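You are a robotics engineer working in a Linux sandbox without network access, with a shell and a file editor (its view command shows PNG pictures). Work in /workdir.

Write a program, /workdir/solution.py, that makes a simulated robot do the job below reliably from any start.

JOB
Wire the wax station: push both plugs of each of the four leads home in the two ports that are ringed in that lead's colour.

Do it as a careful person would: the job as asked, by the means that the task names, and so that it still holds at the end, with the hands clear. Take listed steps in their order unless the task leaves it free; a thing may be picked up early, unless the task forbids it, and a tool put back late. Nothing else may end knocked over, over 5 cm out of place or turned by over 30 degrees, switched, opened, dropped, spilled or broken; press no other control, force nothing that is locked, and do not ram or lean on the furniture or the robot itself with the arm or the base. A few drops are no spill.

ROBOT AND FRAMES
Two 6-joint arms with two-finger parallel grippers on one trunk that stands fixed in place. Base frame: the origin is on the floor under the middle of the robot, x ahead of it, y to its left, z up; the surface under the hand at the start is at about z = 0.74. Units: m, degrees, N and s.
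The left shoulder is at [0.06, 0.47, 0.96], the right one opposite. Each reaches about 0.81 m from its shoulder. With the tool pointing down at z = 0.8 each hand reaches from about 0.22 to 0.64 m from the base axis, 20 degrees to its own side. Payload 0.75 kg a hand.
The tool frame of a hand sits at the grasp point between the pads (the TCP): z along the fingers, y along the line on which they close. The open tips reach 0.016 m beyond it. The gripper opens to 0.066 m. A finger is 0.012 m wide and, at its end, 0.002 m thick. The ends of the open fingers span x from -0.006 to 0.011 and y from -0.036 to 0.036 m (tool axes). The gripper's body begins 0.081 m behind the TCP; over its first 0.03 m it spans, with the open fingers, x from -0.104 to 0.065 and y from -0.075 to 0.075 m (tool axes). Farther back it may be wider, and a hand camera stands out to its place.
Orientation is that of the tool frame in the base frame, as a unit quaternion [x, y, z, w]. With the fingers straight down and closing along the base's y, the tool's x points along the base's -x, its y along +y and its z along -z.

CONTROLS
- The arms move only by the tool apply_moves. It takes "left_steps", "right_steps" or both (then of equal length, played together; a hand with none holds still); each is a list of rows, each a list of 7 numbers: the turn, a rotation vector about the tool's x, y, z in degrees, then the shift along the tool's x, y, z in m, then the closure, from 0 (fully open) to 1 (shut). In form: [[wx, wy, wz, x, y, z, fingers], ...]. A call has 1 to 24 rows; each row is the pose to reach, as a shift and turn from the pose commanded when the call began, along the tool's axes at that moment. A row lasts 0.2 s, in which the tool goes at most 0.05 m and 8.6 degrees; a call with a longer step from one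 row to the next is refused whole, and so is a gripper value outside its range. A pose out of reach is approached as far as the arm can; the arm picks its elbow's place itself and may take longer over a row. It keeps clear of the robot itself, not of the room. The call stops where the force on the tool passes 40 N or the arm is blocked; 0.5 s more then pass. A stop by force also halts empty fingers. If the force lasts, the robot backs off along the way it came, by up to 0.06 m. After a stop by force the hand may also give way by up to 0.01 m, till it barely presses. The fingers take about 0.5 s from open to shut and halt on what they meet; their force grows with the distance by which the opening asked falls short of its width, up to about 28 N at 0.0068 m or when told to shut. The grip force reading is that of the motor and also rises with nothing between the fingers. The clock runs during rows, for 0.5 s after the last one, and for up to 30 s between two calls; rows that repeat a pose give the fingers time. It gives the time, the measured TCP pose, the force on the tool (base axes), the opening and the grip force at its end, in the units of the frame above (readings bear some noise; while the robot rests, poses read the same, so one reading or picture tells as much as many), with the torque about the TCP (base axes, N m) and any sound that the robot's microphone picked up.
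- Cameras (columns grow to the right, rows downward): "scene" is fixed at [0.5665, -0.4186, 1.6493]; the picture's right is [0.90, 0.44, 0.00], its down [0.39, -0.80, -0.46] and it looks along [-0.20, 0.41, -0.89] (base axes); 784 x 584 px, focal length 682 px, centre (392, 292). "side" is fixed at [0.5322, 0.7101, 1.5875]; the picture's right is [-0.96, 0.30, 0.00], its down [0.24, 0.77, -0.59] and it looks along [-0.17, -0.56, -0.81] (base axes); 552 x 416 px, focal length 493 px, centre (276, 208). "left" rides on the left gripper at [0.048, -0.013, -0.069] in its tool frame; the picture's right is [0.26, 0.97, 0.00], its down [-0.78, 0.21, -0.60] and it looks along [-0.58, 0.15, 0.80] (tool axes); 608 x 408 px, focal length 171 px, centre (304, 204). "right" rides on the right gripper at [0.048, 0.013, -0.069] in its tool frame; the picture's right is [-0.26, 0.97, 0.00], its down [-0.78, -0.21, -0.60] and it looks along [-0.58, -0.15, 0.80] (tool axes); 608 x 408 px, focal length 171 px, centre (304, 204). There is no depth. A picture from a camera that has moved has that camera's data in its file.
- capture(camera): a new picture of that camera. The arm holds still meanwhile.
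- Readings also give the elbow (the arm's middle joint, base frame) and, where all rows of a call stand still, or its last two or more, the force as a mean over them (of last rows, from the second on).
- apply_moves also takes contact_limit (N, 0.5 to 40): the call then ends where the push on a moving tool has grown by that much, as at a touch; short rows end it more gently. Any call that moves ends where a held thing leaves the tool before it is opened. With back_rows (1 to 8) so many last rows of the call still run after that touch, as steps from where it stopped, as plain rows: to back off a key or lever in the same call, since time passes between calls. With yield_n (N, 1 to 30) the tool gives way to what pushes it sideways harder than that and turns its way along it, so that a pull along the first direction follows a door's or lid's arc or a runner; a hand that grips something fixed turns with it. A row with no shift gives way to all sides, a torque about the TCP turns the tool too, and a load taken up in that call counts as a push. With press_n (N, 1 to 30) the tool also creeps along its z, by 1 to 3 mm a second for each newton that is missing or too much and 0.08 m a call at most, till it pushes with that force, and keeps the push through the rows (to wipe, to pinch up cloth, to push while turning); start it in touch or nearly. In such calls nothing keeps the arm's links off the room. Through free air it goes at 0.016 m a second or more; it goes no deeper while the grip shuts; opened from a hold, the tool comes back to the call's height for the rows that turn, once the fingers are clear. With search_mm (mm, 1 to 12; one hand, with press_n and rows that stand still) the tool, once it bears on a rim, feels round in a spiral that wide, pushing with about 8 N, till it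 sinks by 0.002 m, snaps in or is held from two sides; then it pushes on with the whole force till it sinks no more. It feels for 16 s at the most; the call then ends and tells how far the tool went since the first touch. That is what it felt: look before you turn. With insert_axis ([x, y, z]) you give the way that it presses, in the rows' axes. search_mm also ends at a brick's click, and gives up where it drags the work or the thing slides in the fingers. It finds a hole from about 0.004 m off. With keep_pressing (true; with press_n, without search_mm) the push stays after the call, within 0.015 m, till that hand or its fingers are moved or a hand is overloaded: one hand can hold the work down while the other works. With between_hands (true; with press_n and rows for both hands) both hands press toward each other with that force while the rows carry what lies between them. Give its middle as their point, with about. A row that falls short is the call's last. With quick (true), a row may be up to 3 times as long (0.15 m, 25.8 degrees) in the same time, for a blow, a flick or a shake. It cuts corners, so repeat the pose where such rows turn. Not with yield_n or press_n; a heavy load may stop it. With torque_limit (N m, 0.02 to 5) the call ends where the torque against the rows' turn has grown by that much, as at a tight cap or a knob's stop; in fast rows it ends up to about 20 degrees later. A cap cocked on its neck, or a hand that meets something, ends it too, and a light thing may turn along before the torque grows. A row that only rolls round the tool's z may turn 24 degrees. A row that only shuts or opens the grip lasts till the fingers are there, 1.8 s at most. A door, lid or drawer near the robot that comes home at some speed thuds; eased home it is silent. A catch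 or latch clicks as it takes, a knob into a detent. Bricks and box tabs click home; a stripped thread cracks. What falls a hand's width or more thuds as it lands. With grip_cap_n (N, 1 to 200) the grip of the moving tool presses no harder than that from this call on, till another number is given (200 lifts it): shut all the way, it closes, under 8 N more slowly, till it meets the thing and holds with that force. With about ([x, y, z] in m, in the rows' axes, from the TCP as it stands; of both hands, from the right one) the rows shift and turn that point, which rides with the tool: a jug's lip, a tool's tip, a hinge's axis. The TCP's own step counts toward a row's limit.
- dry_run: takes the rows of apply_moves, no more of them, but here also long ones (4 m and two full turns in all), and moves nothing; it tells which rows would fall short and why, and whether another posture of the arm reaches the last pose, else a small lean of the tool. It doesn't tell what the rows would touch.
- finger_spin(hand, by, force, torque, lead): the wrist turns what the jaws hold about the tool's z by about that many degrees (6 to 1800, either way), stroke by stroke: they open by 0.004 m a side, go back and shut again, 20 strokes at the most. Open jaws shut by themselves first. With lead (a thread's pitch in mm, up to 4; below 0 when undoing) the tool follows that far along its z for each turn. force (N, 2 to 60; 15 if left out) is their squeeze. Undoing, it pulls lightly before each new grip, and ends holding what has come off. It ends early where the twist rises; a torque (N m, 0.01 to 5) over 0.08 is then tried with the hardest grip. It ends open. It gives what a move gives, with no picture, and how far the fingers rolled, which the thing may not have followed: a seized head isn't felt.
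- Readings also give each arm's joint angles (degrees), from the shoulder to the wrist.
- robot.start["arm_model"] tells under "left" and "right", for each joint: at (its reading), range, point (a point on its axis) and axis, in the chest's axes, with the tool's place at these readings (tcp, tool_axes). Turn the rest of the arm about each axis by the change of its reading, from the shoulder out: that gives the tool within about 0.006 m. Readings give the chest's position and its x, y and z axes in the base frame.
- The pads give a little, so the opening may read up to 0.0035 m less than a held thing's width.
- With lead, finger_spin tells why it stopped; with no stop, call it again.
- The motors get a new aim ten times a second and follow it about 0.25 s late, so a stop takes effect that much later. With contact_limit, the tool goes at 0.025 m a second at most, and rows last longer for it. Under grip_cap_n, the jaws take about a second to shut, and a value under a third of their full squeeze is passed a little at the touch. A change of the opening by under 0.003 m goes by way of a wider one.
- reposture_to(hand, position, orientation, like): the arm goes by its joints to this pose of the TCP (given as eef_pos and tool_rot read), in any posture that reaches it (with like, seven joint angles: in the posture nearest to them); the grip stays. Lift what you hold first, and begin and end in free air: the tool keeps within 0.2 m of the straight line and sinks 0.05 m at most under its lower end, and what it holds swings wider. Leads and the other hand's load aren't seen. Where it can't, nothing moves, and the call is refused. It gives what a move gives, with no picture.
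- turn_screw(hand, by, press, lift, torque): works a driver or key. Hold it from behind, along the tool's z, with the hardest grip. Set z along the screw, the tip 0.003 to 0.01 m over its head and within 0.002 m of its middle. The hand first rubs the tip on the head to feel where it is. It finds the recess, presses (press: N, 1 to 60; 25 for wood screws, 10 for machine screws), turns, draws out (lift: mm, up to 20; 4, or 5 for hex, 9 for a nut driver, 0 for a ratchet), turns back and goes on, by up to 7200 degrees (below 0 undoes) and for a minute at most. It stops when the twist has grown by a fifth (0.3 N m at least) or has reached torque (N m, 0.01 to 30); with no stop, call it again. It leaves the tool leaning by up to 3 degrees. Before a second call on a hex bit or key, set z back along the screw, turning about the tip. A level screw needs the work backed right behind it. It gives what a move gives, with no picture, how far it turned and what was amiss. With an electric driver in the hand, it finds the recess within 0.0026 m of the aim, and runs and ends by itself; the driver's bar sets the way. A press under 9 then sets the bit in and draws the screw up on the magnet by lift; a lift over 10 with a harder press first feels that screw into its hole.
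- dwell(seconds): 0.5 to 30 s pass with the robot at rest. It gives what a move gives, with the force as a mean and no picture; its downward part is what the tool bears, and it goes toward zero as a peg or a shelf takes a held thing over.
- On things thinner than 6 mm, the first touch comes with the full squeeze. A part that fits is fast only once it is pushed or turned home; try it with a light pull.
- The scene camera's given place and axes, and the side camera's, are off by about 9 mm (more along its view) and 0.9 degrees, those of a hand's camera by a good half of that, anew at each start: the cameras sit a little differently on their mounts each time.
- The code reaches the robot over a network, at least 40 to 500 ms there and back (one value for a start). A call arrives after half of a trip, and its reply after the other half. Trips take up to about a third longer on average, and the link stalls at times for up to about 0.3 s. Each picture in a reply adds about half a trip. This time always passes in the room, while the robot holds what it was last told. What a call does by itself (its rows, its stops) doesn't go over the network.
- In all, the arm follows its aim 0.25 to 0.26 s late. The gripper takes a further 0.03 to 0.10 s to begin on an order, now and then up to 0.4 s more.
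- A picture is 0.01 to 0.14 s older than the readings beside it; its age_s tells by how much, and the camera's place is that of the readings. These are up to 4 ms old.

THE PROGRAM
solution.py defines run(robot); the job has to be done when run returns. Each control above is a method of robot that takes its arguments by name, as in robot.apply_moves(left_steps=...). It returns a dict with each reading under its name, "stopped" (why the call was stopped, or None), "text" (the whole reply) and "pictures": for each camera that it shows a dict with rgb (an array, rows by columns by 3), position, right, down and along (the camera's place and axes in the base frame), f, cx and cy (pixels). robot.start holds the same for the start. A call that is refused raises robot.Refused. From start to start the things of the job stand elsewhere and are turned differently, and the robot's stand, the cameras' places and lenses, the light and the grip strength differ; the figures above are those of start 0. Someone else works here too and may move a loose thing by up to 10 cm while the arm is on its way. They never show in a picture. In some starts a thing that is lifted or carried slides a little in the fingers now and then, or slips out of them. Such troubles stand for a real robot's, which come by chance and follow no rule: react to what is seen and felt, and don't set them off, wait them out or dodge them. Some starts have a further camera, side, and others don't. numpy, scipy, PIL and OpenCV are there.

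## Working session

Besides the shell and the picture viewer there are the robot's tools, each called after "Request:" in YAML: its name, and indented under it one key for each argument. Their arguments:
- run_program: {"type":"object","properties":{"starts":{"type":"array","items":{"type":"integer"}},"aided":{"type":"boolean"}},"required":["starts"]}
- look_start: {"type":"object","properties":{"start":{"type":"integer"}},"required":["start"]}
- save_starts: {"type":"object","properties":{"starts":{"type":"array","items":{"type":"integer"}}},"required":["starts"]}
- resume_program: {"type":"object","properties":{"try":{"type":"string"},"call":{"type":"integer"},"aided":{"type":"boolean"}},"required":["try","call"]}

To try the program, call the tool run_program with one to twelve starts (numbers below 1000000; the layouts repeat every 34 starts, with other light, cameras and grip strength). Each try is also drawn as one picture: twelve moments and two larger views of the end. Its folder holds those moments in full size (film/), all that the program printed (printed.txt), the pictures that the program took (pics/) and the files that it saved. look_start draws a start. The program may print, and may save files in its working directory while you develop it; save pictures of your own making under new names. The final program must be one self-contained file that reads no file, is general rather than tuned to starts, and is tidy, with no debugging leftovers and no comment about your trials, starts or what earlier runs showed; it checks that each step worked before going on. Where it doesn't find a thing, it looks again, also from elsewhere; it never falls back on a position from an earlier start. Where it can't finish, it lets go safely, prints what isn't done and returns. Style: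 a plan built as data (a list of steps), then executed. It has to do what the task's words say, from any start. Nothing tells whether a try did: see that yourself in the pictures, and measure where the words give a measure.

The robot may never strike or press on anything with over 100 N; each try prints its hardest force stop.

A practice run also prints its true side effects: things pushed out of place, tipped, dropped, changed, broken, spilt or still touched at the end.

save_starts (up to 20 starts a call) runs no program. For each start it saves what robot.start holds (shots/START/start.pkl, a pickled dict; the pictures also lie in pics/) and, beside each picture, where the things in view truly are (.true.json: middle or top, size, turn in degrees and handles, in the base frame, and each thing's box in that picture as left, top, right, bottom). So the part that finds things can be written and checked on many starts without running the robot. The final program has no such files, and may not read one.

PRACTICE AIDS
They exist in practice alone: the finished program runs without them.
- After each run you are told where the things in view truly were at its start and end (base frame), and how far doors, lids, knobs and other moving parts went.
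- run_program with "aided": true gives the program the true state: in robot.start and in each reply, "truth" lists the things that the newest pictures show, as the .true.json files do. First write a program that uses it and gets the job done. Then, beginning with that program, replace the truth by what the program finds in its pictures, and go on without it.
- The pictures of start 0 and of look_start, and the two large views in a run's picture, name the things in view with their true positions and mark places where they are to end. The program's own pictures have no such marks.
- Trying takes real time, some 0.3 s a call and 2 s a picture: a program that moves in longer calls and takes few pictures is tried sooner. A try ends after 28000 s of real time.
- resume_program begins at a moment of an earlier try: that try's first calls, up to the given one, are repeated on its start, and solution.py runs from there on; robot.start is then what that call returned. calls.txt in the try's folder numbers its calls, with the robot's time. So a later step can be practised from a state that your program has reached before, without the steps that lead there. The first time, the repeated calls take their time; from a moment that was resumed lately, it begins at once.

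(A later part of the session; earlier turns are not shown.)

```bash
cd /workdir; ls; ls runs | tail -15; wc -l src/*.py; cat src/10_geometry.py src/20_arm.py
```

```text
dev
pics
runs
shots
solution.py
src
src_v14
src_v16
start0
016_start29
016_start8
016_start9
017_start10
017_start11
017_start13
017_start15
017_start16
017_start18
017_start19
017_start20
017_start21
017_start22
017_start23
017_start29
  163 src/10_geometry.py
  138 src/20_arm.py
  412 src/30_vision.py
  100 src/40_table.py
  218 src/50_planning.py
  451 src/60_job.py
 1482 total
"""Wires the wax station: puts both plugs of each lead into the two ports ringed in its colour.

The hand cameras first survey the ports; the rings serve as the target on which both arms and both
cameras are calibrated.  Then, plug by plug, the table is scanned, a list of steps is planned, and
the steps are carried out and checked.  Lengths are in metres, angles in radians.
"""
import itertools
from collections import Counter
from dataclasses import dataclass, field, replace

import cv2
import numpy as np
from scipy import ndimage
from scipy.optimize import least_squares
from scipy.spatial.transform import Rotation

X, Y, Z = np.eye(3)
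DEG = np.pi / 180

# The arms: +1 stands for the left one, -1 for the right one.
NAMES = {1: "left", -1: "right"}
UPPER_ARM, FOREARM, HAND = np.array([0.05955, 0.0, 0.3]), 0.3, 0.1997
JOINT_MIN = np.array([-170, -98, 20, -120, 10, -171]) * DEG
JOINT_MAX = np.array([170, 66, 170, 120, 120, 171]) * DEG
JOINT_PLAY = np.array([0.37, 0.76, 0.6, 0.35, 0.3, 0.45]) * DEG
JOINT_STIFFNESS = np.array([85, 220, 240, 60, 130, 30.0])
FULL_GAP, OPEN_GAP, EMPTY_GAP = 0.066, 0.024, 0.003

# The things of the job.
HUES = {"red": (-14, 16), "yellow": (38, 64), "green": (112, 155), "blue": (210, 232)}
TINTS = {"red": (1, -0.5, -0.5), "yellow": (0.5, 0.5, -1), "green": (-0.5, 1, -0.5), "blue": (-1, 0, 1)}
RING_RADII = np.array([0.0089, 0.0147])
PORT_HEIGHT = 0.0455
PLUG_RADIUS, PLUG_HALF, BOOT_LENGTH = 0.0064, 0.01375, 0.010
PINS = {"red": 0.009, "yellow": 0.0127, "green": 0.009, "blue": 0.009}


class Setback(Exception):
    """A step did not turn out as planned."""


class Snag(Setback):
    """The held plug cannot be brought where it is to go, as when its lead has caught on another."""


# ---------------------------------------------------------------- geometry

def norm(v):
    return np.linalg.norm(v, axis=-1)


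def unit(v):
    return v / np.maximum(norm(v), 1e-12)[..., None]


def lattice(*values):
    """All combinations of the values, one to a row."""
    return np.array(list(itertools.product(*values)))


def rot(vector):
    """Rotation matrices of rotation vectors."""
    angle = norm(vector)[..., None, None] / np.pi
    skew = np.cross(np.eye(3), vector[..., None, :])
    return np.eye(3) + np.sinc(angle) * skew + 0.5 * np.sinc(angle / 2) ** 2 * skew @ skew


def about(axis, angle):
    return rot(np.asarray(angle, float)[..., None] * axis)


def apply(matrix, vector):
    return np.einsum("...ij,...j->...i", matrix, vector)


def transposed(matrix):
    return np.swapaxes(matrix, -1, -2)


def heading(axis):
    return np.arctan2(axis[..., 1], axis[..., 0])


def frame_along(axis):
    """Level axes with x heading like the given one."""
    return about(Z, heading(axis))


def attitude(yaw, tilt, roll=0.0):
    """Tool axes with the fingers down, tilted forward along the heading and rolled about it."""
    return about(Z, yaw) @ about(X, roll) @ about(Y, np.pi - np.asarray(tilt))


def shoulder(side):
    return np.array([0.06, 0.47 * side, 0.96])


def forward(side, joints):
    """Position and axes of the tool at these joint angles."""
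    q = np.moveaxis(joints, -1, 0)
    upper = about(Z, q[0]) @ about(Y, q[1])
    fore = upper @ about(Y, q[2])
    tool = fore @ about(Z, q[3]) @ about(Y, q[4]) @ about(Z, q[5])
    return shoulder(side) + upper @ UPPER_ARM + FOREARM * fore[..., 2] + HAND * tool[..., 2], tool


def inverse(side, position, axes):
    """Joint angles for a tool pose; NaN where it is out of reach."""
    wrist = position - HAND * axes[..., 2] - shoulder(side)
    upper, crank = norm(UPPER_ARM), np.arctan2(UPPER_ARM[0], UPPER_ARM[2])
    cosine = (norm(wrist) ** 2 - upper ** 2 - FOREARM ** 2) / (2 * upper * FOREARM)
    bend = np.arccos(np.where(abs(cosine) <= 1, cosine, np.nan))
    waist = np.arctan2(wrist[..., 1], wrist[..., 0])
    lean = (np.arctan2(norm(wrist[..., :2]), wrist[..., 2])
            - np.arctan2(FOREARM * np.sin(bend), upper + FOREARM * np.cos(bend)))
    m = transposed(about(Z, waist) @ about(Y, lean + bend)) @ axes
    return np.stack([waist, lean - crank, bend + crank, np.arctan2(m[..., 1, 2], m[..., 0, 2]),
                     np.arccos(np.clip(m[..., 2, 2], -1, 1)), np.arctan2(m[..., 2, 1], -m[..., 2, 0])], axis=-1)


def joint_margin(joints):
    """Least distance of any joint from the ends of its working range; negative if out of reach."""
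    return np.nan_to_num(np.minimum(joints - JOINT_MIN, JOINT_MAX - joints).min(axis=-1), nan=-1.0)


def camera_mount(side):
    """Position and axes (right, down, along) of a hand's camera in the tool frame."""
    along = unit(np.array([-0.577, 0.1528 * side, 0.8023]))
    right = unit(np.cross(along, Z))
    return np.array([0.0478, -0.0127 * side, -0.0695]), np.c_[right, np.cross(along, right), along]


def camera_pose(side, joints, errors):
    """True camera pose, given six joint offsets and six errors of the mount."""
    position, axes = forward(side, joints + errors[:6])
    place, turn = camera_mount(side)
    return position + axes @ (place + errors[6:9]), axes @ rot(errors[9:]) @ turn


def finger_points(gap, side):
    """Points along the edges of one finger, in the tool frame."""
    sections = np.array([[0.016, -0.003, 0.0085, 0.0, 0.002], [0.0, -0.009, 0.0136, 0.0017, 0.009],
                         [-0.02, -0.0166, 0.02, 0.0038, 0.02], [-0.045, -0.026, 0.028, 0.0064, 0.027],
                         [-0.08, -0.02, 0.02, 0.01, 0.027]])
    levels = np.array([16, 8, 0, -10, -20, -32, -45, -57, -68, -80]) / 1000
    z, front, back, inner, outer = (np.interp(-levels, -sections[:, 0], column) for column in sections.T)
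    return np.vstack([np.c_[x, side * (gap / 2 + y), z] for x in (front, back) for y in (inner, outer)])


def block_points(*spans):
    """Points along the edges of a block."""
    grid = lattice(*(np.linspace(a, b, int((b - a) / 0.025) + 2) for a, b in spans))
    return grid[np.isclose(grid[..., None], spans).any(axis=-1).sum(axis=-1) >= 2]


PALM = np.vstack([block_points((-0.035, 0.025), (-0.076, 0.076), (-0.098, -0.078)),
                  block_points((0.04, 0.065), (-0.026, 0.026), (-0.092, -0.068)),
                  block_points((-0.105, -0.055), (-0.032, 0.032), (-0.135, -0.095)),
                  block_points((-0.035, 0.02), (-0.03, 0.03), (-0.2, -0.13))])


def hand_points(gap):
    return np.vstack([finger_points(gap, 1), finger_points(gap, -1), PALM])


# ---------------------------------------------------------------- the arms

def strides(side, joints):
    """Size of each step of a joint path, as a share of what one row may cover."""
    positions, axes = forward(side, joints)
    turns = Rotation.from_matrix(transposed(axes[:-1]) @ axes[1:]).magnitude()
    return np.maximum(norm(np.diff(positions, axis=0)) / 0.05, turns / (8.6 * DEG)) + 1e-9


def resample(path, way, marks):
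    return np.array([np.interp(marks, way, column) for column in path.T]).T


class Arm:
    """One arm, with its calibration and a model of its soft joints.

    Friction makes each joint trail its command by its play, against the sense of its last motion.
    What is left over is learned as the sag.
    """

    def __init__(self, robot, side):
        self.robot, self.side, self.name = robot, side, NAMES[side]
        self.errors = np.zeros(12)
        self.sense, self.sag = np.zeros(6), np.zeros(6)
        self.closure, self.hold, self.heard = 0.0, None, ""
        self.read(robot.start)
        self.aim = self.joints

    def read(self, reply):
        axes = Rotation.from_quat(reply[f"{self.name}_tool_rot"]).as_matrix()
        self.joints = inverse(self.side, np.array(reply[f"{self.name}_eef_pos"]), axes)
        self.gap = reply[f"{self.name}_finger_gap"]
        self.heard += str(reply.get("heard") or "")

    def pose(self, joints=None):
        """True tool pose at these joint readings, or at the present ones."""
        return forward(self.side, (self.joints if joints is None else joints) + self.errors[:6])

    def solve(self, position, axes):
        """Joint readings at which the tool truly has this pose."""
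        return inverse(self.side, position, axes) - self.errors[:6]

    def held(self):
        """The plug in the fingers, which has to be there still."""
        if self.gap < EMPTY_GAP:
            raise Setback("the plug slipped out")
        return self.hold.moved(*self.pose())

    def look(self):
        reply = self.robot.capture(camera=self.name)
        self.heard += str(reply.get("heard") or "")
        view = View(self, reply["pictures"][self.name])
        self.joints = view.joints
        return view

    def send(self, aims, gap=None, may_stop=False, **options):
        """Commands these joint angles in turn, while the fingers go to the gap."""
        if not np.isfinite(aims).all():
            raise Setback(f"out of the {self.name} arm's reach")
        closure = self.closure if gap is None else 1 - gap / FULL_GAP
        path = np.vstack([self.aim, aims])
        way = np.r_[0, np.cumsum(np.ceil(strides(self.side, path) / 0.95))]
        path = resample(path, way, np.arange(1, way[-1] + 1))
        closures = np.interp(np.arange(1, len(path) + 1), [0, max(len(path) - 2, 1)], [self.closure, closure])
        for first in range(0, len(path), 24):
            part = slice(first, first + 24)
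            origin, start = forward(self.side, self.aim)
            positions, axes = forward(self.side, path[part])
            turns = Rotation.from_matrix(start.T @ axes).as_rotvec(degrees=True)
            rows = np.c_[turns, (positions - origin) @ start, closures[part]]
            reply = self.robot.apply_moves(**{f"{self.name}_steps": rows.tolist()}, **options)
            self.read(reply)
            self.aim, self.closure = path[part][-1], closures[part][-1]
            if reply["stopped"]:
                self.aim, self.sag = self.joints, np.zeros(6)
                if may_stop:
                    return
                raise (Setback if self.hold is None else Snag)(f"the {self.name} arm {reply['stopped']}")

    def follow(self, path, gap=None, pace=0.85, free=True, **options):
        """Moves along a joint path, leading each joint by its play. In free air it learns the sag."""
        path = np.vstack([self.joints, path])
        if not np.isfinite(path).all():
            raise Setback(f"out of the {self.name} arm's reach")
        way = np.r_[0, np.cumsum(strides(self.side, path))]
        speeds = np.r_[0.5, np.ones(max(int(way[-1] / pace - 0.7), 0)), 0.7, 0.35, 0.15, 0]
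        aims, anchor = [], self.joints
        for joints in resample(path, way, way[-1] * np.cumsum(speeds) / speeds.sum()):
            moved = abs(joints - anchor) > 0.1 * DEG
            self.sense = np.where(moved, np.sign(joints - anchor), self.sense)
            anchor = np.where(moved, joints, anchor)
            aims.append(joints + self.sense * JOINT_PLAY + self.sag)
        self.send(aims, gap, **options)
        if free:
            self.sag = self.sag + 0.6 * (path[-1] - self.joints)

    def rise(self, height, drift=0.0):
        """Moves up in the plane between the fingers, so that they pass what lies between them."""
        position, axes = self.pose()
        offset = height * unit(Z - axes[2, 1] * axes[:, 1]) + drift
        self.follow(self.solve(position + np.linspace(0, 1, 6)[1:, None] * offset, axes), pace=0.3, free=False)

    def senses(self, position, axes, onward):
        return np.sign(self.solve(position + 0.01 * onward, axes) - self.solve(position, axes))

    def settle(self, position, axes, onward, within):
        """Comes to rest at a nearby pose, every joint already leaning the way the tool goes next."""
        goal, sense = self.solve(position, axes), self.senses(position, axes, onward)
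        run_up = np.array([-0.5, -0.5, -0.3, -0.12, 0, 0, 0])[:, None] * DEG
        lean = np.array([-1, -1, 1, 1, 1, 1, 1])[:, None] * JOINT_PLAY
        for _ in range(3):
            aims = goal + sense * (run_up + lean) + self.sag
            self.send(np.vstack([(self.aim + aims[0]) / 2, aims]))
            self.sense, self.sag = sense, self.sag + 0.8 * (goal - self.joints)
            if norm(np.cross(position - self.pose()[0], onward)) < within:
                return

    def advance(self, position, axes, onward, force=0.0, rows=2):
        """Goes on to a pose and pushes there along onward, without drifting sideways; a stop ends the push."""
        goal = self.solve(position, axes)
        lever = (self.pose(goal + 1e-6 * np.eye(6))[0] - position) / 1e-6
        self.sense = self.senses(position, axes, onward)
        aim = goal + self.sag + self.sense * JOINT_PLAY * (0.7 if force else 1) + force * lever @ onward / JOINT_STIFFNESS
        shares = np.r_[np.linspace(0, 1, rows + 1)[1:], 1]
        self.send(self.aim + shares[:, None] * (aim - self.aim), may_stop=force > 0)

    def creep(self, position, axes, onward):
        """Takes a short step through free air, and learns from how it ends."""
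        self.advance(position, axes, onward)
        self.sag = self.sag + 0.5 * (self.solve(position, axes) - self.joints)

    def relax(self):
        self.send(np.tile(self.joints + self.sag, (2, 1)))

    def grip(self, gap):
        self.send(np.tile(self.aim, (3, 1)), gap)
```

```bash
cd /workdir; cat src/60_job.py
```

```text
# ---------------------------------------------------------------- the job

# Poses of the left hand from which the rings are sighted, mirrored for the right: x, y, z, yaw, tilt.
PARK = (0.32, 0.45, 1.02, 0, 0)
SURVEYS = [
    [(0.44, 0.40, 0.97, 0, 25), (0.36, 0.22, 0.92, 0, 40), (0.36, 0.13, 0.83, 90, 40), (0.36, 0.05, 0.92, 90, 5),
     (0.44, -0.03, 0.97, 0, 40), (0.36, 0.05, 0.87, -90, 5), (0.43, 0.13, 0.92, 0, 25), PARK],
    [(0.40, y, 0.90, 10, 22) for y in (0.48, 0.36, 0.24, 0.12, 0.02)] + [PARK],
    [(0.38, y, 0.87, -40, 20) for y in (0.55, 0.42, 0.30, 0.18, 0.06)] + [PARK]]
# Places (x, y) looked at in search of plugs, and the camera's distance from them.
SEARCHES = [([(0.30, 0.42), (0.44, 0.42), (0.44, 0.14), (0.30, 0.14)], 0.26),
            ([(0.36, 0.58), (0.24, 0.30), (0.48, 0.30), (0.38, 0.20), (0.48, 0.06), (0.24, 0.06)], 0.19)]
# Shifts across the port (left, up) at which the pin is offered to it, and the forces of a push.
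NUDGES = np.array([(0, 0), (0, 0), (0, 0.0015), (0, -0.0015), (0.0015, 0), (-0.0015, 0)])
FORCES = (4, 8, 12, 16, 20, 24, 28, 32, 36)
# How far the readings advance, and rise, for each newton of a push on something that does not yield.
ARM_GIVE, ARM_RISE = 0.0001, 0.00004
TOW_FORCE, HELD_BACK = 25, 0.02
HOPELESS = 5.0
MOST_TRIES, MOST_TOWS, MOST_PLANS = 12, 4, 200


def departures(*sizes):
    """Starts for fit_plug: the guess itself, and both ways by each size, or twice that, in its own direction."""
    return np.r_[np.zeros((1, 5)), [way * row for row in np.diag(sizes) if row.any() for way in (1, -1, 2, -2)]]


class Job:
    """Builds plans, as lists of (step, arguments...), from what is known so far, and carries them out."""

    def __init__(self, robot):
        self.robot = robot
        self.arms = {side: Arm(robot, side) for side in NAMES}
        self.row = Row(self.arms)
        self.table = Table(self.row)
        self.views, self.past, self.tries, self.snagged = [], [], Counter(), set()
        self.busy, self.under_way = 1, None

    # ---- plans

    def next_plan(self):
        """The next list of steps; empty once all is done, or nothing more can be."""
        ports = self.row.ports
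        if not ports:
            return self.plan_survey()
        self.listen()
        if any(port.state == "unsure" for port in ports):
            return self.plan_inspection("unsure")
        if self.missing() and not self.tries["search"]:
            return self.plan_search()
        move = min(filter(None, map(self.lead_move, HUES)), key=self.patience, default=None)
        if move is None:
            return self.plan_search() or self.plan_inspection("pushed")
        if not move.plug.fresh:
            return [(self.review, move.plug, 0.0)]
        if move.tail is not None and not move.tail.plug.fresh:
            return [(self.review, move.tail.plug, 0.09)]
        return self.plan_move(move)

    def plan_inspection(self, state):
        return [(self.inspect, port) for port in self.row.ports[::self.busy] if port.state == state]

    def plan_survey(self):
        self.tries["survey"] += 1
        if self.tries["survey"] > len(SURVEYS):
            return []
        poses = SURVEYS[self.tries["survey"] - 1]
        sightings = [(self.sight, arm, pose) for arm in self.arms.values() for pose in poses]
        return sightings + [(self.calibrate,)] + self.search_steps(*SEARCHES[0])

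    def plan_search(self):
        if not self.missing() or self.tries["search"] >= 2 * len(SEARCHES):
            return []
        self.tries["search"] += 1
        return self.search_steps(*SEARCHES[(self.tries["search"] - 1) % len(SEARCHES)])

    def search_steps(self, places, distance):
        return [(self.search, x, side * y, distance) for side in (self.busy, -self.busy) for x, y in places]

    def plan_move(self, move):
        take = [(self.begin, move), (self.hover, move), (self.grasp, move)]
        finish = [(self.let_go, move.arm), (self.inspect, move.port, move)]
        if move.port.filled and move.tail is None and (move.port.snapped or self.tries[move.port, "press"] % 3):
            return take + [(self.press, move, move.port)] + finish
        take += [(self.draw_out if move.port.filled else self.lift, move)]
        if move.tail is not None:
            take += [(self.tow, move)]
        if move.kind == "lay":
            return take + [(self.lay_down, move.arm, move.port), (self.let_go, move.arm)]
        return take + [(self.seat, move)] + finish

    def lead_move(self, colour):
        """The best next move for one lead, if it needs any."""
        plugs = sorted((plug for plug in self.table.plugs if plug.colour == colour), key=lambda plug: -plug.centre[1])
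        ports = self.row.free(colour)
        if len(plugs) == 1:
            ports.sort(key=lambda port: norm(port.position - plugs[0].centre - 0.25 * plugs[0].axes[:, 0]))
        moves = [best_move(self.table, plug, port, self.past) for plug, port in zip(plugs, ports)]
        if self.tries[colour, "tow"] < MOST_TOWS:
            for move in moves:
                move.stuck = move.cost > HOPELESS or move.port in self.snagged or boxed_in(self.table, move.plug)
            for move, other in itertools.permutations(moves, 2):
                move.tail = other if other.stuck or overshoot(other.plug, other.port) > 0.05 else None
        tail = next((move for move in moves if move.stuck), None)
        for port in self.row.ports:
            if port.colour == colour and (port.state == "loose" or port.filled and tail):
                moves.append(replace(self.port_move(port), tail=tail, cost=HOPELESS * bool(tail)))
        moves = [move for move in moves if np.isfinite(move.cost) and self.tries[move.port] < MOST_TRIES]
        return min(moves, key=self.drawbacks, default=None)

    def drawbacks(self, move):
        """What speaks against a move among those for its lead. The plug for the outer port goes first."""
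        cost = move.cost - 14 * self.row.aside(move.port.position) * (len(self.row.free(move.port.colour)) == 2)
        if move.port.filled:
            return cost
        return (cost + 0.2 * (move.arm.side != self.busy) + 5 * move.stuck
                + 8 * self.table.crowding(move.plug, patch((6, 27), (0.75, 6)), own_from=0.01))

    def patience(self, move):
        """How well a move can wait. A lead that is half done or bars the ports goes first, then the nearest."""
        colour = move.port.colour
        nearest = min((self.row.distance(plug) for plug in self.table.plugs if plug.colour == colour), default=0)
        return (10 * nearest + 0.5 * move.cost + 0.2 * (not move.plug.fresh)
                + 2.5 * (len(self.row.free(colour)) == 2 and nearest > 0.05))

    def port_move(self, port):
        """The best way to take hold of the plug in a port."""
        (cost, roll), arm = min(((seating(self.table, arm, port, BEST_GRIP.hold), arm) for arm in self.arms.values()),
                                key=lambda pair: pair[0][0])
        return Move(cost, port.plug(), port, arm, replace(BEST_GRIP, roll=roll, press=0.0), roll)

    def missing(self):
        return any(sum(plug.colour == port.colour for plug in self.table.plugs) < len(self.row.free(port.colour))
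                   for port in self.row.ports if not port.filled and self.tries[port] < MOST_TRIES)

    def execute(self, plan):
        """Runs the steps in turn; after a setback it frees the hands and leaves the rest."""
        for step, *arguments in plan:
            try:
                step(*arguments)
            except (Setback, self.robot.Refused) as reason:
                print(f"Step '{step.__name__}' failed: {reason}.")
                if step != self.sight and step != self.search:
                    return self.recover(isinstance(reason, Snag))

    def recover(self, snagged):
        """Puts down what is held. A snagged plug goes back where it lay, so that its lead is slack again."""
        move, self.under_way = self.under_way, None
        if move is None or move.arm.closure < 0.9:
            return
        if snagged:
            self.snagged.add(move.port)
        if move.arm.hold is not None and move.arm.gap > EMPTY_GAP:
            back = snagged and move.plug.centre[2] < self.row.table + PORT_HEIGHT / 2
            self.execute([(self.set_down, move.arm, move.plug, move.grip.roll) if back
                          else (self.lay_down, move.arm, move.port)])
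        self.execute([(self.let_go, move.arm)])

    # ---- moving and looking

    def station(self, arm, pose):
        x, y, z, yaw, tilt = pose
        return np.array([x, arm.side * y, z]), attitude(arm.side * yaw * DEG, tilt * DEG)

    def travel(self, arm, position, axes, gap=None):
        goal = arm.solve(position, axes)
        if not np.isfinite(goal).all():
            raise Setback(f"out of the {arm.name} arm's reach")
        arm.follow(route(self.table, arm, goal, max(arm.gap, gap or 0))[1:], gap)
        if arm.hold is not None and norm(arm.pose()[0] - position) > HELD_BACK:
            arm.sag = np.zeros(6)
            raise Snag("the lead holds the plug back")

    def park(self, arm):
        position, axes = self.station(arm, PARK)
        if norm(arm.pose()[0] - position) > 0.05:
            self.travel(arm, position, axes)

    def go(self, arm, position, axes, gap=None):
        """Takes a hand to a pose, with the other one out of its way."""
        self.park(self.arms[-arm.side])
        self.busy = arm.side
        self.travel(arm, position, axes, gap)

    def look(self, arm):
        view = arm.look()
        self.row.note(view)
        return view

    def sight(self, arm, pose):
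        self.go(arm, *self.station(arm, pose), gap=0.0)
        self.views.append(self.look(arm))

    def calibrate(self):
        if not self.row.discover():
            raise Setback("not all rings are in sight")
        self.row.calibrate(reach=0.06)
        self.row.calibrate()
        for view in self.views:
            view.locate()
            self.table.study(view)

    def look_down(self, target, distance):
        options = [(*viewpoint(self.table, arm, target, distance), arm) for arm in self.arms.values()]
        cost, position, axes, arm = min(options, key=lambda option: option[0] + 0.5 * (option[3].side != self.busy))
        if not np.isfinite(cost):
            raise Setback("no hand can look there")
        self.go(arm, position, axes, gap=OPEN_GAP)
        self.table.study(self.look(arm))

    def search(self, x, y, distance):
        if self.missing():
            self.look_down(np.array([x, y, self.row.table]), distance)

    def review(self, plug, behind):
        """Sees afresh how a plug lies, and what lies round it, with the view centred so far behind it."""
        self.table.plugs.remove(plug)
        self.look_down(plug.centre - behind * plug.axes[:, 0], 0.19 + behind / 3)

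    # ---- handling a plug

    def begin(self, move):
        """Counts the try, and marks all that it may disturb to be seen again."""
        print(f"{move.port.colour.capitalize()} plug, {move.arm.name} hand: {move.kind} it.")
        self.under_way = move
        self.past.append(move)
        self.tries[move.port] += 1
        self.tries["search"] = 0
        for plug in self.table.plugs:
            plug.fresh = False
        for port in self.row.ports:
            port.state = "pushed" if port.state == "home" else port.state
        self.row.calibrate()

    def hover(self, move):
        """Stops just over the plug and sees exactly how it lies."""
        arm, grip, thought = move.arm, move.grip, move.plug
        self.go(arm, *tool_pose(thought, grip.hold, grip.roll, HOVER), gap=grip.gap)
        view = self.look(arm)
        if move.port.filled:
            move.plug = self.find_seated(move.port, view)
            return
        fits = fit_loose_plug(view, thought, view.clear(), starts=departures(0.005, 0.004, 0, 0, 0))
        plug, sureness = max(fits, key=lambda fit: fit[1])
        if sureness < 0.46:
            self.table.doubts.append(thought)
            raise Setback("the plug is not where it was")
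        self.table.plugs.remove(thought)
        if (norm((plug.centre - thought.centre)[:2]) > 0.015 or plug.axes[:, 0] @ thought.axes[:, 0] < 0.85
                or squeeze(self.table, grip.gap, tool_pose(plug, grip.hold, grip.roll)) > 1):
            self.table.plugs.append(plug)
            raise Setback("the plug lies otherwise than it seemed")
        move.plug = plug

    def grasp(self, move):
        arm, grip = move.arm, move.grip
        press = np.clip(grip.press + self.row.table + PLUG_RADIUS - move.plug.centre[2], 0, grip.press)
        above, on = (tool_pose(move.plug, grip.hold, grip.roll, height) for height in (0.015, -press))
        down = unit(on[0] - above[0])
        arm.settle(*above, down, within=0.0012)
        arm.advance(*on, down, rows=3)
        arm.grip(0.0)
        if not (0.0095 < arm.gap < 0.0135 if move.kind == "seat" else arm.gap > EMPTY_GAP):
            if not move.port.filled:
                self.table.plugs.append(replace(move.plug, fresh=False))
            raise Setback("the fingers did not close on the plug alone")
        held = move.plug.seen_from(*arm.pose())
        along, across = unit(held.axes[:, 0] * [1, 0, 1]), grip.hold.axes[:, 1]
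        arm.hold = Plug(held.colour, held.centre * [1, 0, 1], np.c_[along, across, np.cross(along, across)])

    def lift(self, move):
        """Draws the plug back from under whatever lies on its nose, and up."""
        back = -0.012 * frame_along(move.plug.axes[:, 0])[:, 0]
        tight = squeeze(self.table, move.arm.gap, (move.arm.pose()[0] + back + HOVER / 2 * Z, move.arm.pose()[1]))
        move.arm.rise(HOVER, 0.0 if tight else back)
        move.arm.held()

    def tow(self, move):
        """Draws the lead's other plug out from under what lies across it, as far as it comes along easily."""
        arm, tail = move.arm, move.tail.plug
        self.tries[move.port.colour, "tow"] += 1
        self.snagged.discard(move.tail.port)
        goal = arm.solve(*towing_pose(self.table, arm, move.tail))
        arm.follow(route(self.table, arm, goal, arm.gap)[1:], free=False, may_stop=True, contact_limit=TOW_FORCE)
        end = towed(self.table, tail, arm.held().centre)
        tail.centre, tail.axes = end.centre, end.axes

    def lay_down(self, arm, port):
        self.set_down(arm, best_spot(self.table, arm, port), 0.0)

    def set_down(self, arm, spot, roll):
        self.go(arm, *tool_pose(spot, arm.hold, roll, HOVER))
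        arm.advance(*tool_pose(spot, arm.hold, roll), -Z, rows=4)
        self.table.plugs.append(replace(spot, fresh=False))

    def let_go(self, arm):
        arm.hold = None
        arm.relax()
        arm.grip(OPEN_GAP)
        arm.rise(HOVER)

    # ---- seating a plug

    def listen(self):
        """What was heard since last asked. After a pop, any plug may have come out."""
        heard = ""
        for arm in self.arms.values():
            heard, arm.heard = heard + arm.heard, ""
        for port in self.row.ports:
            if port.filled and "pop" in heard:
                port.state, port.snapped = "unsure", False
        return heard

    def find_held(self, arm, view):
        """Sees how the plug really lies between the fingers."""
        plug, share = fit_plug(view, arm.held(), (0.003, 0.0005, 0.0018, 0.12, 0.04),
                               view.clear(fingers=(-arm.side,)), departures(0.005, 0, 0.003, 10 * DEG, 0))
        if share < 0.36 or arm.gap < 0.008:
            raise Setback("the plug does not lie well in the fingers")
        arm.hold = plug.seen_from(*arm.pose())
        return plug

    def find_port(self, port, view, plug):
        """The port as this picture shows it, beside the plug."""
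        return replace(port, position=port.position + ring_offset(view, port, view.clear(plugs=[plug])))

    def find_seated(self, port, view):
        """Sees from above how a port's plug sits, and sets the port's state by that.

        Each press that leaves it no deeper makes a small gap likelier to be an error of sight.
        """
        self.listen()
        seen, clear = self.find_port(port, view, port.plug()), view.clear()
        plug, share = fit_plug(view, seen.plug(-0.001), (0.004, 0.001, 0.0007, 0.08, 0.08), clear,
                               departures(0.004, 0, 0, 0, 4 * DEG))
        if share < 0.5 and fill(view, seen.plug(-0.003), clear) < 0.5:
            port.state, port.snapped = "empty", False
            raise Setback(f"a {port.colour} port is empty")
        allowed = min(0.0007 + 0.0004 * self.tries[port, "press"], 0.0025 if port.snapped else 0.0012)
        home = port.snapped if share < 0.35 else -seen.gauge(plug)[0] < allowed
        port.state = "home" if home else "loose"
        return seen.plug() if share < 0.35 else plug

    def choose_roll(self, move, rolls):
        cost, move.roll = seating(self.table, move.arm, move.port, move.arm.hold, rolls)
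        if not np.isfinite(cost):
            raise Setback("the plug cannot be seated as it lies in the fingers")

    def seat(self, move):
        """Lines the pin up with the port by sight and presses it in; after a miss it tries a little aside."""
        arm, port = move.arm, move.port
        for nudge in NUDGES:
            self.choose_roll(move, ROLLS)
            self.go(arm, *tool_pose(port.plug(-ARRIVAL), arm.hold, move.roll))
            view = self.look(arm)
            target = self.find_port(port, view, self.find_held(arm, view))
            target.position = target.position + frame_along(target.axis)[:, 1:] @ nudge
            self.choose_roll(move, np.array([move.roll]))
            port.state = "unsure"
            self.offer(move, target)
            if self.press(move, target):
                return
            self.draw_out(move)
        raise Snag("the plug does not go in")

    def offer(self, move, target):
        """Brings the tip of the pin to the port's mouth in short steps. If it strays, it aims off and starts over."""
        arm, aim = move.arm, replace(target)
        for _ in range(3):
            poses = [tool_pose(aim.plug(-PINS[aim.colour] - short), arm.hold, move.roll)
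                     for short in (0.012, 0.009, 0.006, 0.003, 0.0)]
            arm.settle(*poses[0], aim.axis, within=0.0015)
            for pose in poses[1:-1]:
                arm.creep(*pose, aim.axis)
            arm.advance(*poses[-1], aim.axis)
            _, astray = target.gauge(arm.held())
            if norm(astray) < 0.0013:
                return
            aim.position = aim.position - 0.6 * astray

    def press(self, move, target):
        """Presses harder and harder till the plug snaps home, steering it back if it cocks.

        Tells whether the pin is in the port.
        """
        arm, port, aim = move.arm, move.port, replace(target)
        self.listen()
        port.state = "unsure"
        depth = start = target.gauge(arm.held())[0]
        for force in FORCES:
            arm.advance(*tool_pose(aim.plug(depth), arm.hold, move.roll), aim.axis, force)
            depth, astray = target.gauge(arm.held())
            if "snap" in self.listen():
                arm.advance(*tool_pose(aim.plug(depth), arm.hold, move.roll), aim.axis, force)
                port.snapped = True
                break
            outside = target is not port and depth < 0.003 - PINS[port.colour]
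            unyielding = force > 30 or force > 10 and depth - start < ARM_GIVE * force
            if outside and (unyielding or norm(astray) > 0.0045):
                return False
            if depth > 0.003 or norm(astray) > 0.006:
                break
            astray = astray - ARM_RISE * force * Z
            aim.position = target.position - unit(astray) * np.clip(1.5 * (norm(astray) - 0.0008), 0, 0.003)
        self.tries[port, "press"] += 1
        return True

    def draw_out(self, move):
        """Draws the pin straight out of the port, or off the face."""
        arm, port = move.arm, move.port
        self.listen()
        port.state, port.snapped = "unsure", False
        for force in (0, 0, 6, 12, 18, 18, 18, 18):
            if port.gauge(arm.held())[0] < -PINS[port.colour] - 0.003:
                port.state, arm.heard = "empty", ""
                return
            arm.advance(arm.pose()[0] - 0.007 * port.axis, arm.pose()[1], -port.axis, force)
        arm.hold = None
        raise Setback("the plug sticks in the port")

    def inspect(self, port, just_left=None):
        """Checks from above that a port's plug is home."""
        move, port.state = just_left or self.port_move(port), "pushed"
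        if not just_left:
            self.go(move.arm, *tool_pose(move.plug, move.grip.hold, move.roll, HOVER), gap=OPEN_GAP)
        self.find_seated(port, move.arm.look())
        if port.state != "home":
            raise Setback(f"a {port.colour} plug is loose")

    def report(self):
        undone = [port for port in self.row.ports if port.state != "home"]
        if not self.row.ports:
            print("Not done: the ports were not found, so no lead is wired.")
        elif not undone:
            print("Done: all eight plugs are home.")
        for port in undone:
            print(f"Not done: no plug is seen home in the {port.colour} port at y = {port.position[1]:.2f} m.")


def run(robot):
    job = Job(robot)
    for _ in range(MOST_PLANS):
        plan = job.next_plan()
        if not plan:
            break
        job.execute(plan)
    for arm in job.arms.values():
        job.execute([(job.park, arm), (arm.grip, FULL_GAP)])
    job.report()
```

```bash
cd /workdir; cat src/50_planning.py; cat dev/ends.py; cat dev/mk.sh
```

```text
# ---------------------------------------------------------------- choosing grips, postures and routes

HOVER, ARRIVAL = 0.032, 0.03
LEAD_LENGTH, SLACK_SPAN, TOW, FARTHEST_ASIDE = 0.5, 0.42, 0.14, 0.55
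ROLLS = np.arange(-40, 41, 5) * DEG
DETOUR = 1.5


@dataclass(eq=False)
class Grip:
    """A way of taking a plug: how it then lies in the tool frame, and how the hand comes down on it."""
    hold: Plug
    roll: float
    gap: float
    press: float
    footprint: np.ndarray
    firm: bool
    cost: float


def make_grip(firm, tilt, roll, along, gap, floor=0.0):
    """Grip with the fingertips at floor over the table; given in degrees and millimetres.

    A negative tilt turns the hand round. Only a firm grip, which leans well forward, can seat a plug.
    """
    axes = attitude(np.pi * (tilt < 0), abs(tilt) * DEG)
    position = along / 1000 * X - axes @ [0.001, 0, 0.0125]
    fingers = np.vstack([finger_points(2 * PLUG_RADIUS, side) for side in (1, -1)])
    lowest = ((position + fingers @ axes.T) @ about(X, roll * DEG)[2]).min()
    position[2] += (floor / 1000 - PLUG_RADIUS - lowest) / np.cos(roll * DEG)
    middle = along - 0.12 * tilt
    cost = abs(roll) / 30 + abs(along) / 20 + (24 - gap) / 15 + floor / 10
    cost += (30 - tilt) / 25 if firm else DETOUR + 0.1 * (tilt < 0)
    return Grip(Plug("", np.zeros(3), np.eye(3)).seen_from(position, axes), roll * DEG, gap / 1000,
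                0.0 if floor else 0.0025, patch((middle - 7.5, middle + 7.5), (0.75, 8 if floor else gap / 2 + 3.5)),
                firm, cost)


GRIPS = sorted((make_grip(*choice) for choice in itertools.chain(
    itertools.product([True], (30, 22), (0, 8, -8, 15, -15), (0, 3, -3), (24, 19)),
    itertools.product([False], (5, -5, 25, -25), (0, 12, -12, 24, -24), (0, 8, -8, -19), [19]),
    itertools.product([False], (5, -5), [0], (0, 8, -8), [19], [4.5]))), key=lambda grip: grip.cost)
BEST_GRIP = GRIPS[0]


@dataclass(eq=False)
class Move:
    """Which arm takes a plug, and how. With a roll it seats the plug; without, it lays it down handier.

    If a tail is given, the move for the lead's other plug, it first tows that plug to a better place.
    """
    cost: float
    plug: Plug
    port: Port
    arm: Arm
    grip: Grip
    roll: float = None
    tail: "Move" = None
    stuck: bool = False

    @property
    def kind(self):
        return "lay" if self.roll is None else "seat"


def tool_pose(plug, hold, roll=0.0, height=0.0):
    """Pose of the tool that holds a level plug in its place, rolled about it and raised off it."""
    turn = frame_along(plug.axes[..., 0]) @ about(X, roll)
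    axes = turn @ hold.axes.T
    return plug.centre + height * turn[..., 2] - axes @ hold.centre, axes


def strain(arm, *poses):
    """Cost of taking up these poses: nothing at ease, 1 at the ends of the joints' ranges."""
    margin = np.min([joint_margin(arm.solve(*pose)) for pose in poses], axis=0)
    return np.where(margin > 0, (1 - margin / (16 * DEG)).clip(0), np.inf)


def posed(points, position, axes):
    return position[..., None, :] + points @ transposed(axes)


def squeeze(table, gap, *poses, ample=0.008):
    """Cost of the hand's nearness to fixed things in these poses."""
    room = np.min([table.clearance(posed(hand_points(gap), *pose)) for pose in poses], axis=0)
    return np.where(room > 0, (1 - room / ample).clip(0), np.inf)


def seating(table, arm, port, hold, rolls=ROLLS):
    """Cost and roll of the best way for an arm to seat a plug that it holds so."""
    poses = [tool_pose(port.plug(depth), hold, rolls, height) for depth, height in ((0, 0), (-ARRIVAL, 0), (0, HOVER))]
    costs = strain(arm, *poses) + squeeze(table, OPEN_GAP, *poses, ample=0.005) + 0.5 * (rolls / (40 * DEG)) ** 2
    return costs.min(), rolls[costs.argmin()]


def boxed_in(table, plug):
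    """Whether a plug lies too near fixed things for a firm grip."""
    return squeeze(table, OPEN_GAP, tool_pose(plug, BEST_GRIP.hold, np.array([-15, 0, 15]) * DEG)).min() > 0.6


def overshoot(plug, port):
    """How far a plug has to be carried back along its own lead, which hooks all that lies across that part."""
    return np.maximum((plug.centre[..., 1] - port.position[1]) * plug.axes[..., 1, 0], 0)


def best_move(table, plug, port, past):
    """The cheapest way to get a plug into its port or on its way there; what past moves tried costs more."""
    grips = Counter(move.grip for move in past if move.plug.resembles(plug))
    kinds = Counter(move.kind for move in past if move.port is port)
    seats, best = {}, Move(np.inf, plug, port, None, None)
    for grip in GRIPS:
        if grip.cost >= best.cost:
            break
        poses = [tool_pose(plug, grip.hold, grip.roll, height) for height in (0, HOVER)]
        crowd = table.crowding(plug, grip.footprint, own_from=0.0095)
        base = grip.cost + 0.7 * grips[grip] + min(25 * crowd, 1.5) + 5 * crowd
        if base < best.cost:
            base += 1.5 * squeeze(table, grip.gap, *poses)
        for arm in table.row.arms.values() if base < best.cost else ():
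            cost, roll = base + strain(arm, *poses), None
            options = [(cost + DETOUR * grip.firm + 0.5 * kinds["lay"], None)]
            if grip.firm and cost < best.cost:
                key = arm, grip.hold.axes.tobytes()
                seats[key] = seats.get(key) or seating(table, arm, port, grip.hold)
                options.append((cost + seats[key][0] + 0.5 * kinds["seat"], seats[key][1]))
            cost, roll = min(options, key=lambda option: option[0])
            if cost < best.cost:
                best = Move(cost, plug, port, arm, grip, roll)
    return best


def best_spot(table, arm, port):
    """A free place to lay the held plug, from which it can be taken firmly and seated."""
    row, hold, now = table.row, arm.hold, arm.held()
    grid = lattice(np.arange(0.26, port.position[0] - 0.07, 0.02), np.arange(-0.5, 0.51, 0.02),
                   np.arange(-90, 91, 30) * DEG)
    spots = Plug(port.colour, np.c_[grid[:, :2], np.full(len(grid), row.table + PLUG_RADIUS)],
                 about(Z, grid[:, 2]))
    laying, taking = ([tool_pose(spots, held, 0.0, height) for height in (0, HOVER)] for held in (hold, BEST_GRIP.hold))
    costs = strain(arm, *laying) + 3 * norm(spots.centre - now.centre) + 0.5 * norm(spots.axes[..., 0] - now.axes[:, 0])
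    costs += np.min([seating(table, taker, port, BEST_GRIP.hold)[0] + strain(taker, *taking)
                     for taker in row.arms.values()], axis=0)
    costs += 20 * table.crowding(spots, patch((-30, 33), (0.75, 22))[::5])
    anchors = [other.plug().centre for other in row.ports if other.colour == spots.colour and other.filled]
    anchors += [plug.centre for plug in table.plugs if plug.colour == spots.colour]
    for anchor in anchors:
        span, bend = norm(spots.centre - anchor), norm(unit(spots.centre - anchor) - spots.axes[..., 0])
        costs += 15 * (span + 0.1 * bend - SLACK_SPAN).clip(0) + 2 * (0.75 * SLACK_SPAN - span).clip(0) + 0.7 * bend
    for k in np.argsort(costs)[:np.isfinite(costs).sum()]:
        poses = [(positions[k], axes[k]) for positions, axes in laying + taking]
        if squeeze(table, OPEN_GAP, *poses, ample=0.012) == 0:
            return Plug(spots.colour, spots.centre[k], spots.axes[k])
    raise Setback("there is no free place to lay the plug")


def towed(table, tail, head):
    """Where a plug comes to lie when the other end of its lead is taken to this place."""
    span = (head - tail.centre) * [1, 1, 0]
    drawn = np.maximum(norm(span) - LEAD_LENGTH + 2 * (head[..., 2] - table.row.table) ** 2, 0)[..., None]
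    return Plug(tail.colour, tail.centre + drawn * unit(span), frame_along(np.where(drawn, -span, tail.axes[:, 0])))


def towing_pose(table, arm, tail):
    """Where to take the held plug, so that its lead draws the tail to a free place abreast of its port."""
    row, now = table.row, arm.held()
    grid = lattice(np.arange(0.26, tail.port.position[0] - 0.1, 0.03), np.arange(-0.7, 0.71, 0.02),
                   row.table + np.arange(0.07, 0.3, 0.04), np.arange(-90, 91, 45) * DEG)
    grid = grid[row.aside(grid) < FARTHEST_ASIDE]
    positions, axes = tool_pose(Plug(now.colour, grid[:, :3], about(Z, grid[:, 3])), arm.hold)
    ends = towed(table, tail.plug, grid[:, :3])
    drawn = norm(ends.centre - tail.plug.centre)
    costs = 30 * np.maximum(overshoot(ends, tail.port), TOW * tail.stuck - drawn) + 6 * drawn
    costs += 20 * (0.14 - row.distance(ends)).clip(0) + 20 * (0.28 - ends.centre[:, 0]).clip(0)
    costs += 15 * table.crowding(ends, patch((-45, 27), (0.75, 19))[::11], own_from=np.inf)
    costs += strain(arm, (positions, axes)) + 2 * norm(grid[:, :3] - now.centre) + 4 * grid[:, 2]
    costs += 0.3 * abs(grid[:, 3] - heading(now.axes[:, 0]))
    return positions[costs.argmin()], axes[costs.argmin()]


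def viewpoint(table, arm, target, distance):
    """Cost and pose of the best way for a hand's camera to look down on the target, past the fingers."""
    tilt, roll, farther = lattice(np.arange(-15, 36, 10) * DEG, np.arange(-40, 41, 10) * DEG, (0, 0.05, 0.1)).T
    axes, ray = attitude(0.0, tilt, roll), about(Y, -8 * DEG)[:, 2]
    positions = target - apply(axes, camera_mount(arm.side)[0] + (distance + farther[:, None]) * ray)
    costs = (strain(arm, (positions, axes)) + squeeze(table, OPEN_GAP, (positions, axes), ample=0.03) * 3
             + 5 * (1 + (axes @ ray)[:, 2]) + 4 * farther)
    return costs.min(), positions[costs.argmin()], axes[costs.argmin()]


def route(table, arm, goal, gap):
    """A joint path to the goal that arches over the leads and keeps the hand off all fixed things."""
    points = hand_points(gap) if arm.hold is None else np.r_[hand_points(gap), arm.hold.points(PLUG_WHOLE[::4])]
    phase = np.linspace(0, np.pi, 33)[:, None]
    share, arch = (1 - np.cos(phase)) / 2, np.sin(phase)
    swing = arm.joints + share * (goal - arm.joints)
    curve, axes = arm.pose(swing)
    line = curve[0] + share * (curve[-1] - curve[0])
    best, best_slack = None, -0.008
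    for (up, back), base, solved in itertools.product(
            ((0, 0), (0.02, 0), (0.04, 0), (0.06, 0.03), (0.1, 0), (0.1, 0.06), (0.16, 0.1)), (line, curve), (6, 3)):
        path = np.c_[arm.solve(base + arch * (up * Z - back * table.row.inward), axes)[:, :solved], swing[:, solved:]]
        margins = joint_margin(path)
        if margins.min() < min(margins[0], margins[-1], 0) - 3 * DEG or abs(np.diff(path, axis=0)).max() > 25 * DEG:
            continue
        positions, turns = arm.pose(path)
        hands = posed(points, positions, turns)
        room = np.array([table.clearance(hands), hands[..., 2].min(axis=-1) - table.row.table - 0.045])
        needed = np.minimum(*(room[:, [end]] + 0.35 * norm(positions - positions[end]) for end in (0, -1)))
        slack = (room - needed.clip(max=0.015)).min()
        if slack > -0.002:
            return path
        if slack > best_slack:
            best, best_slack = path, slack
    if best is None:
        raise Setback(f"the {arm.name} arm has no clear way")
    return best
"""ends.py batch: last film frames side by side"""
import sys,glob,cv2,numpy as np
ims=[]
for d in sorted(glob.glob(f'/workdir/runs/{sys.argv[1]}_*'),key=lambda s:int(s.split('start')[-1])):
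    f=sorted(glob.glob(d+'/film/*.png'))[-1]; im=cv2.imread(f); h,w=im.shape[:2]
    im=cv2.resize(im,(400,int(400*h/w)),interpolation=cv2.INTER_AREA); im=cv2.copyMakeBorder(im,0,max(0,310-im.shape[0]),0,0,0)[:310]
    cv2.putText(im,d.split('start')[-1],(5,20),0,0.7,(0,255,255),2); ims.append(im)
while len(ims)%4: ims.append(0*ims[0])
cv2.imwrite('/workdir/dev/a.png',np.vstack([np.hstack(ims[i:i+4]) for i in range(0,len(ims),4)]))
#!/bin/bash
# mk.sh [extra files]: builds solution.py with the development hook
cd /workdir; cat src/*.py "$@" dev/hook.py > solution.py; python3 -c "import solution"
```

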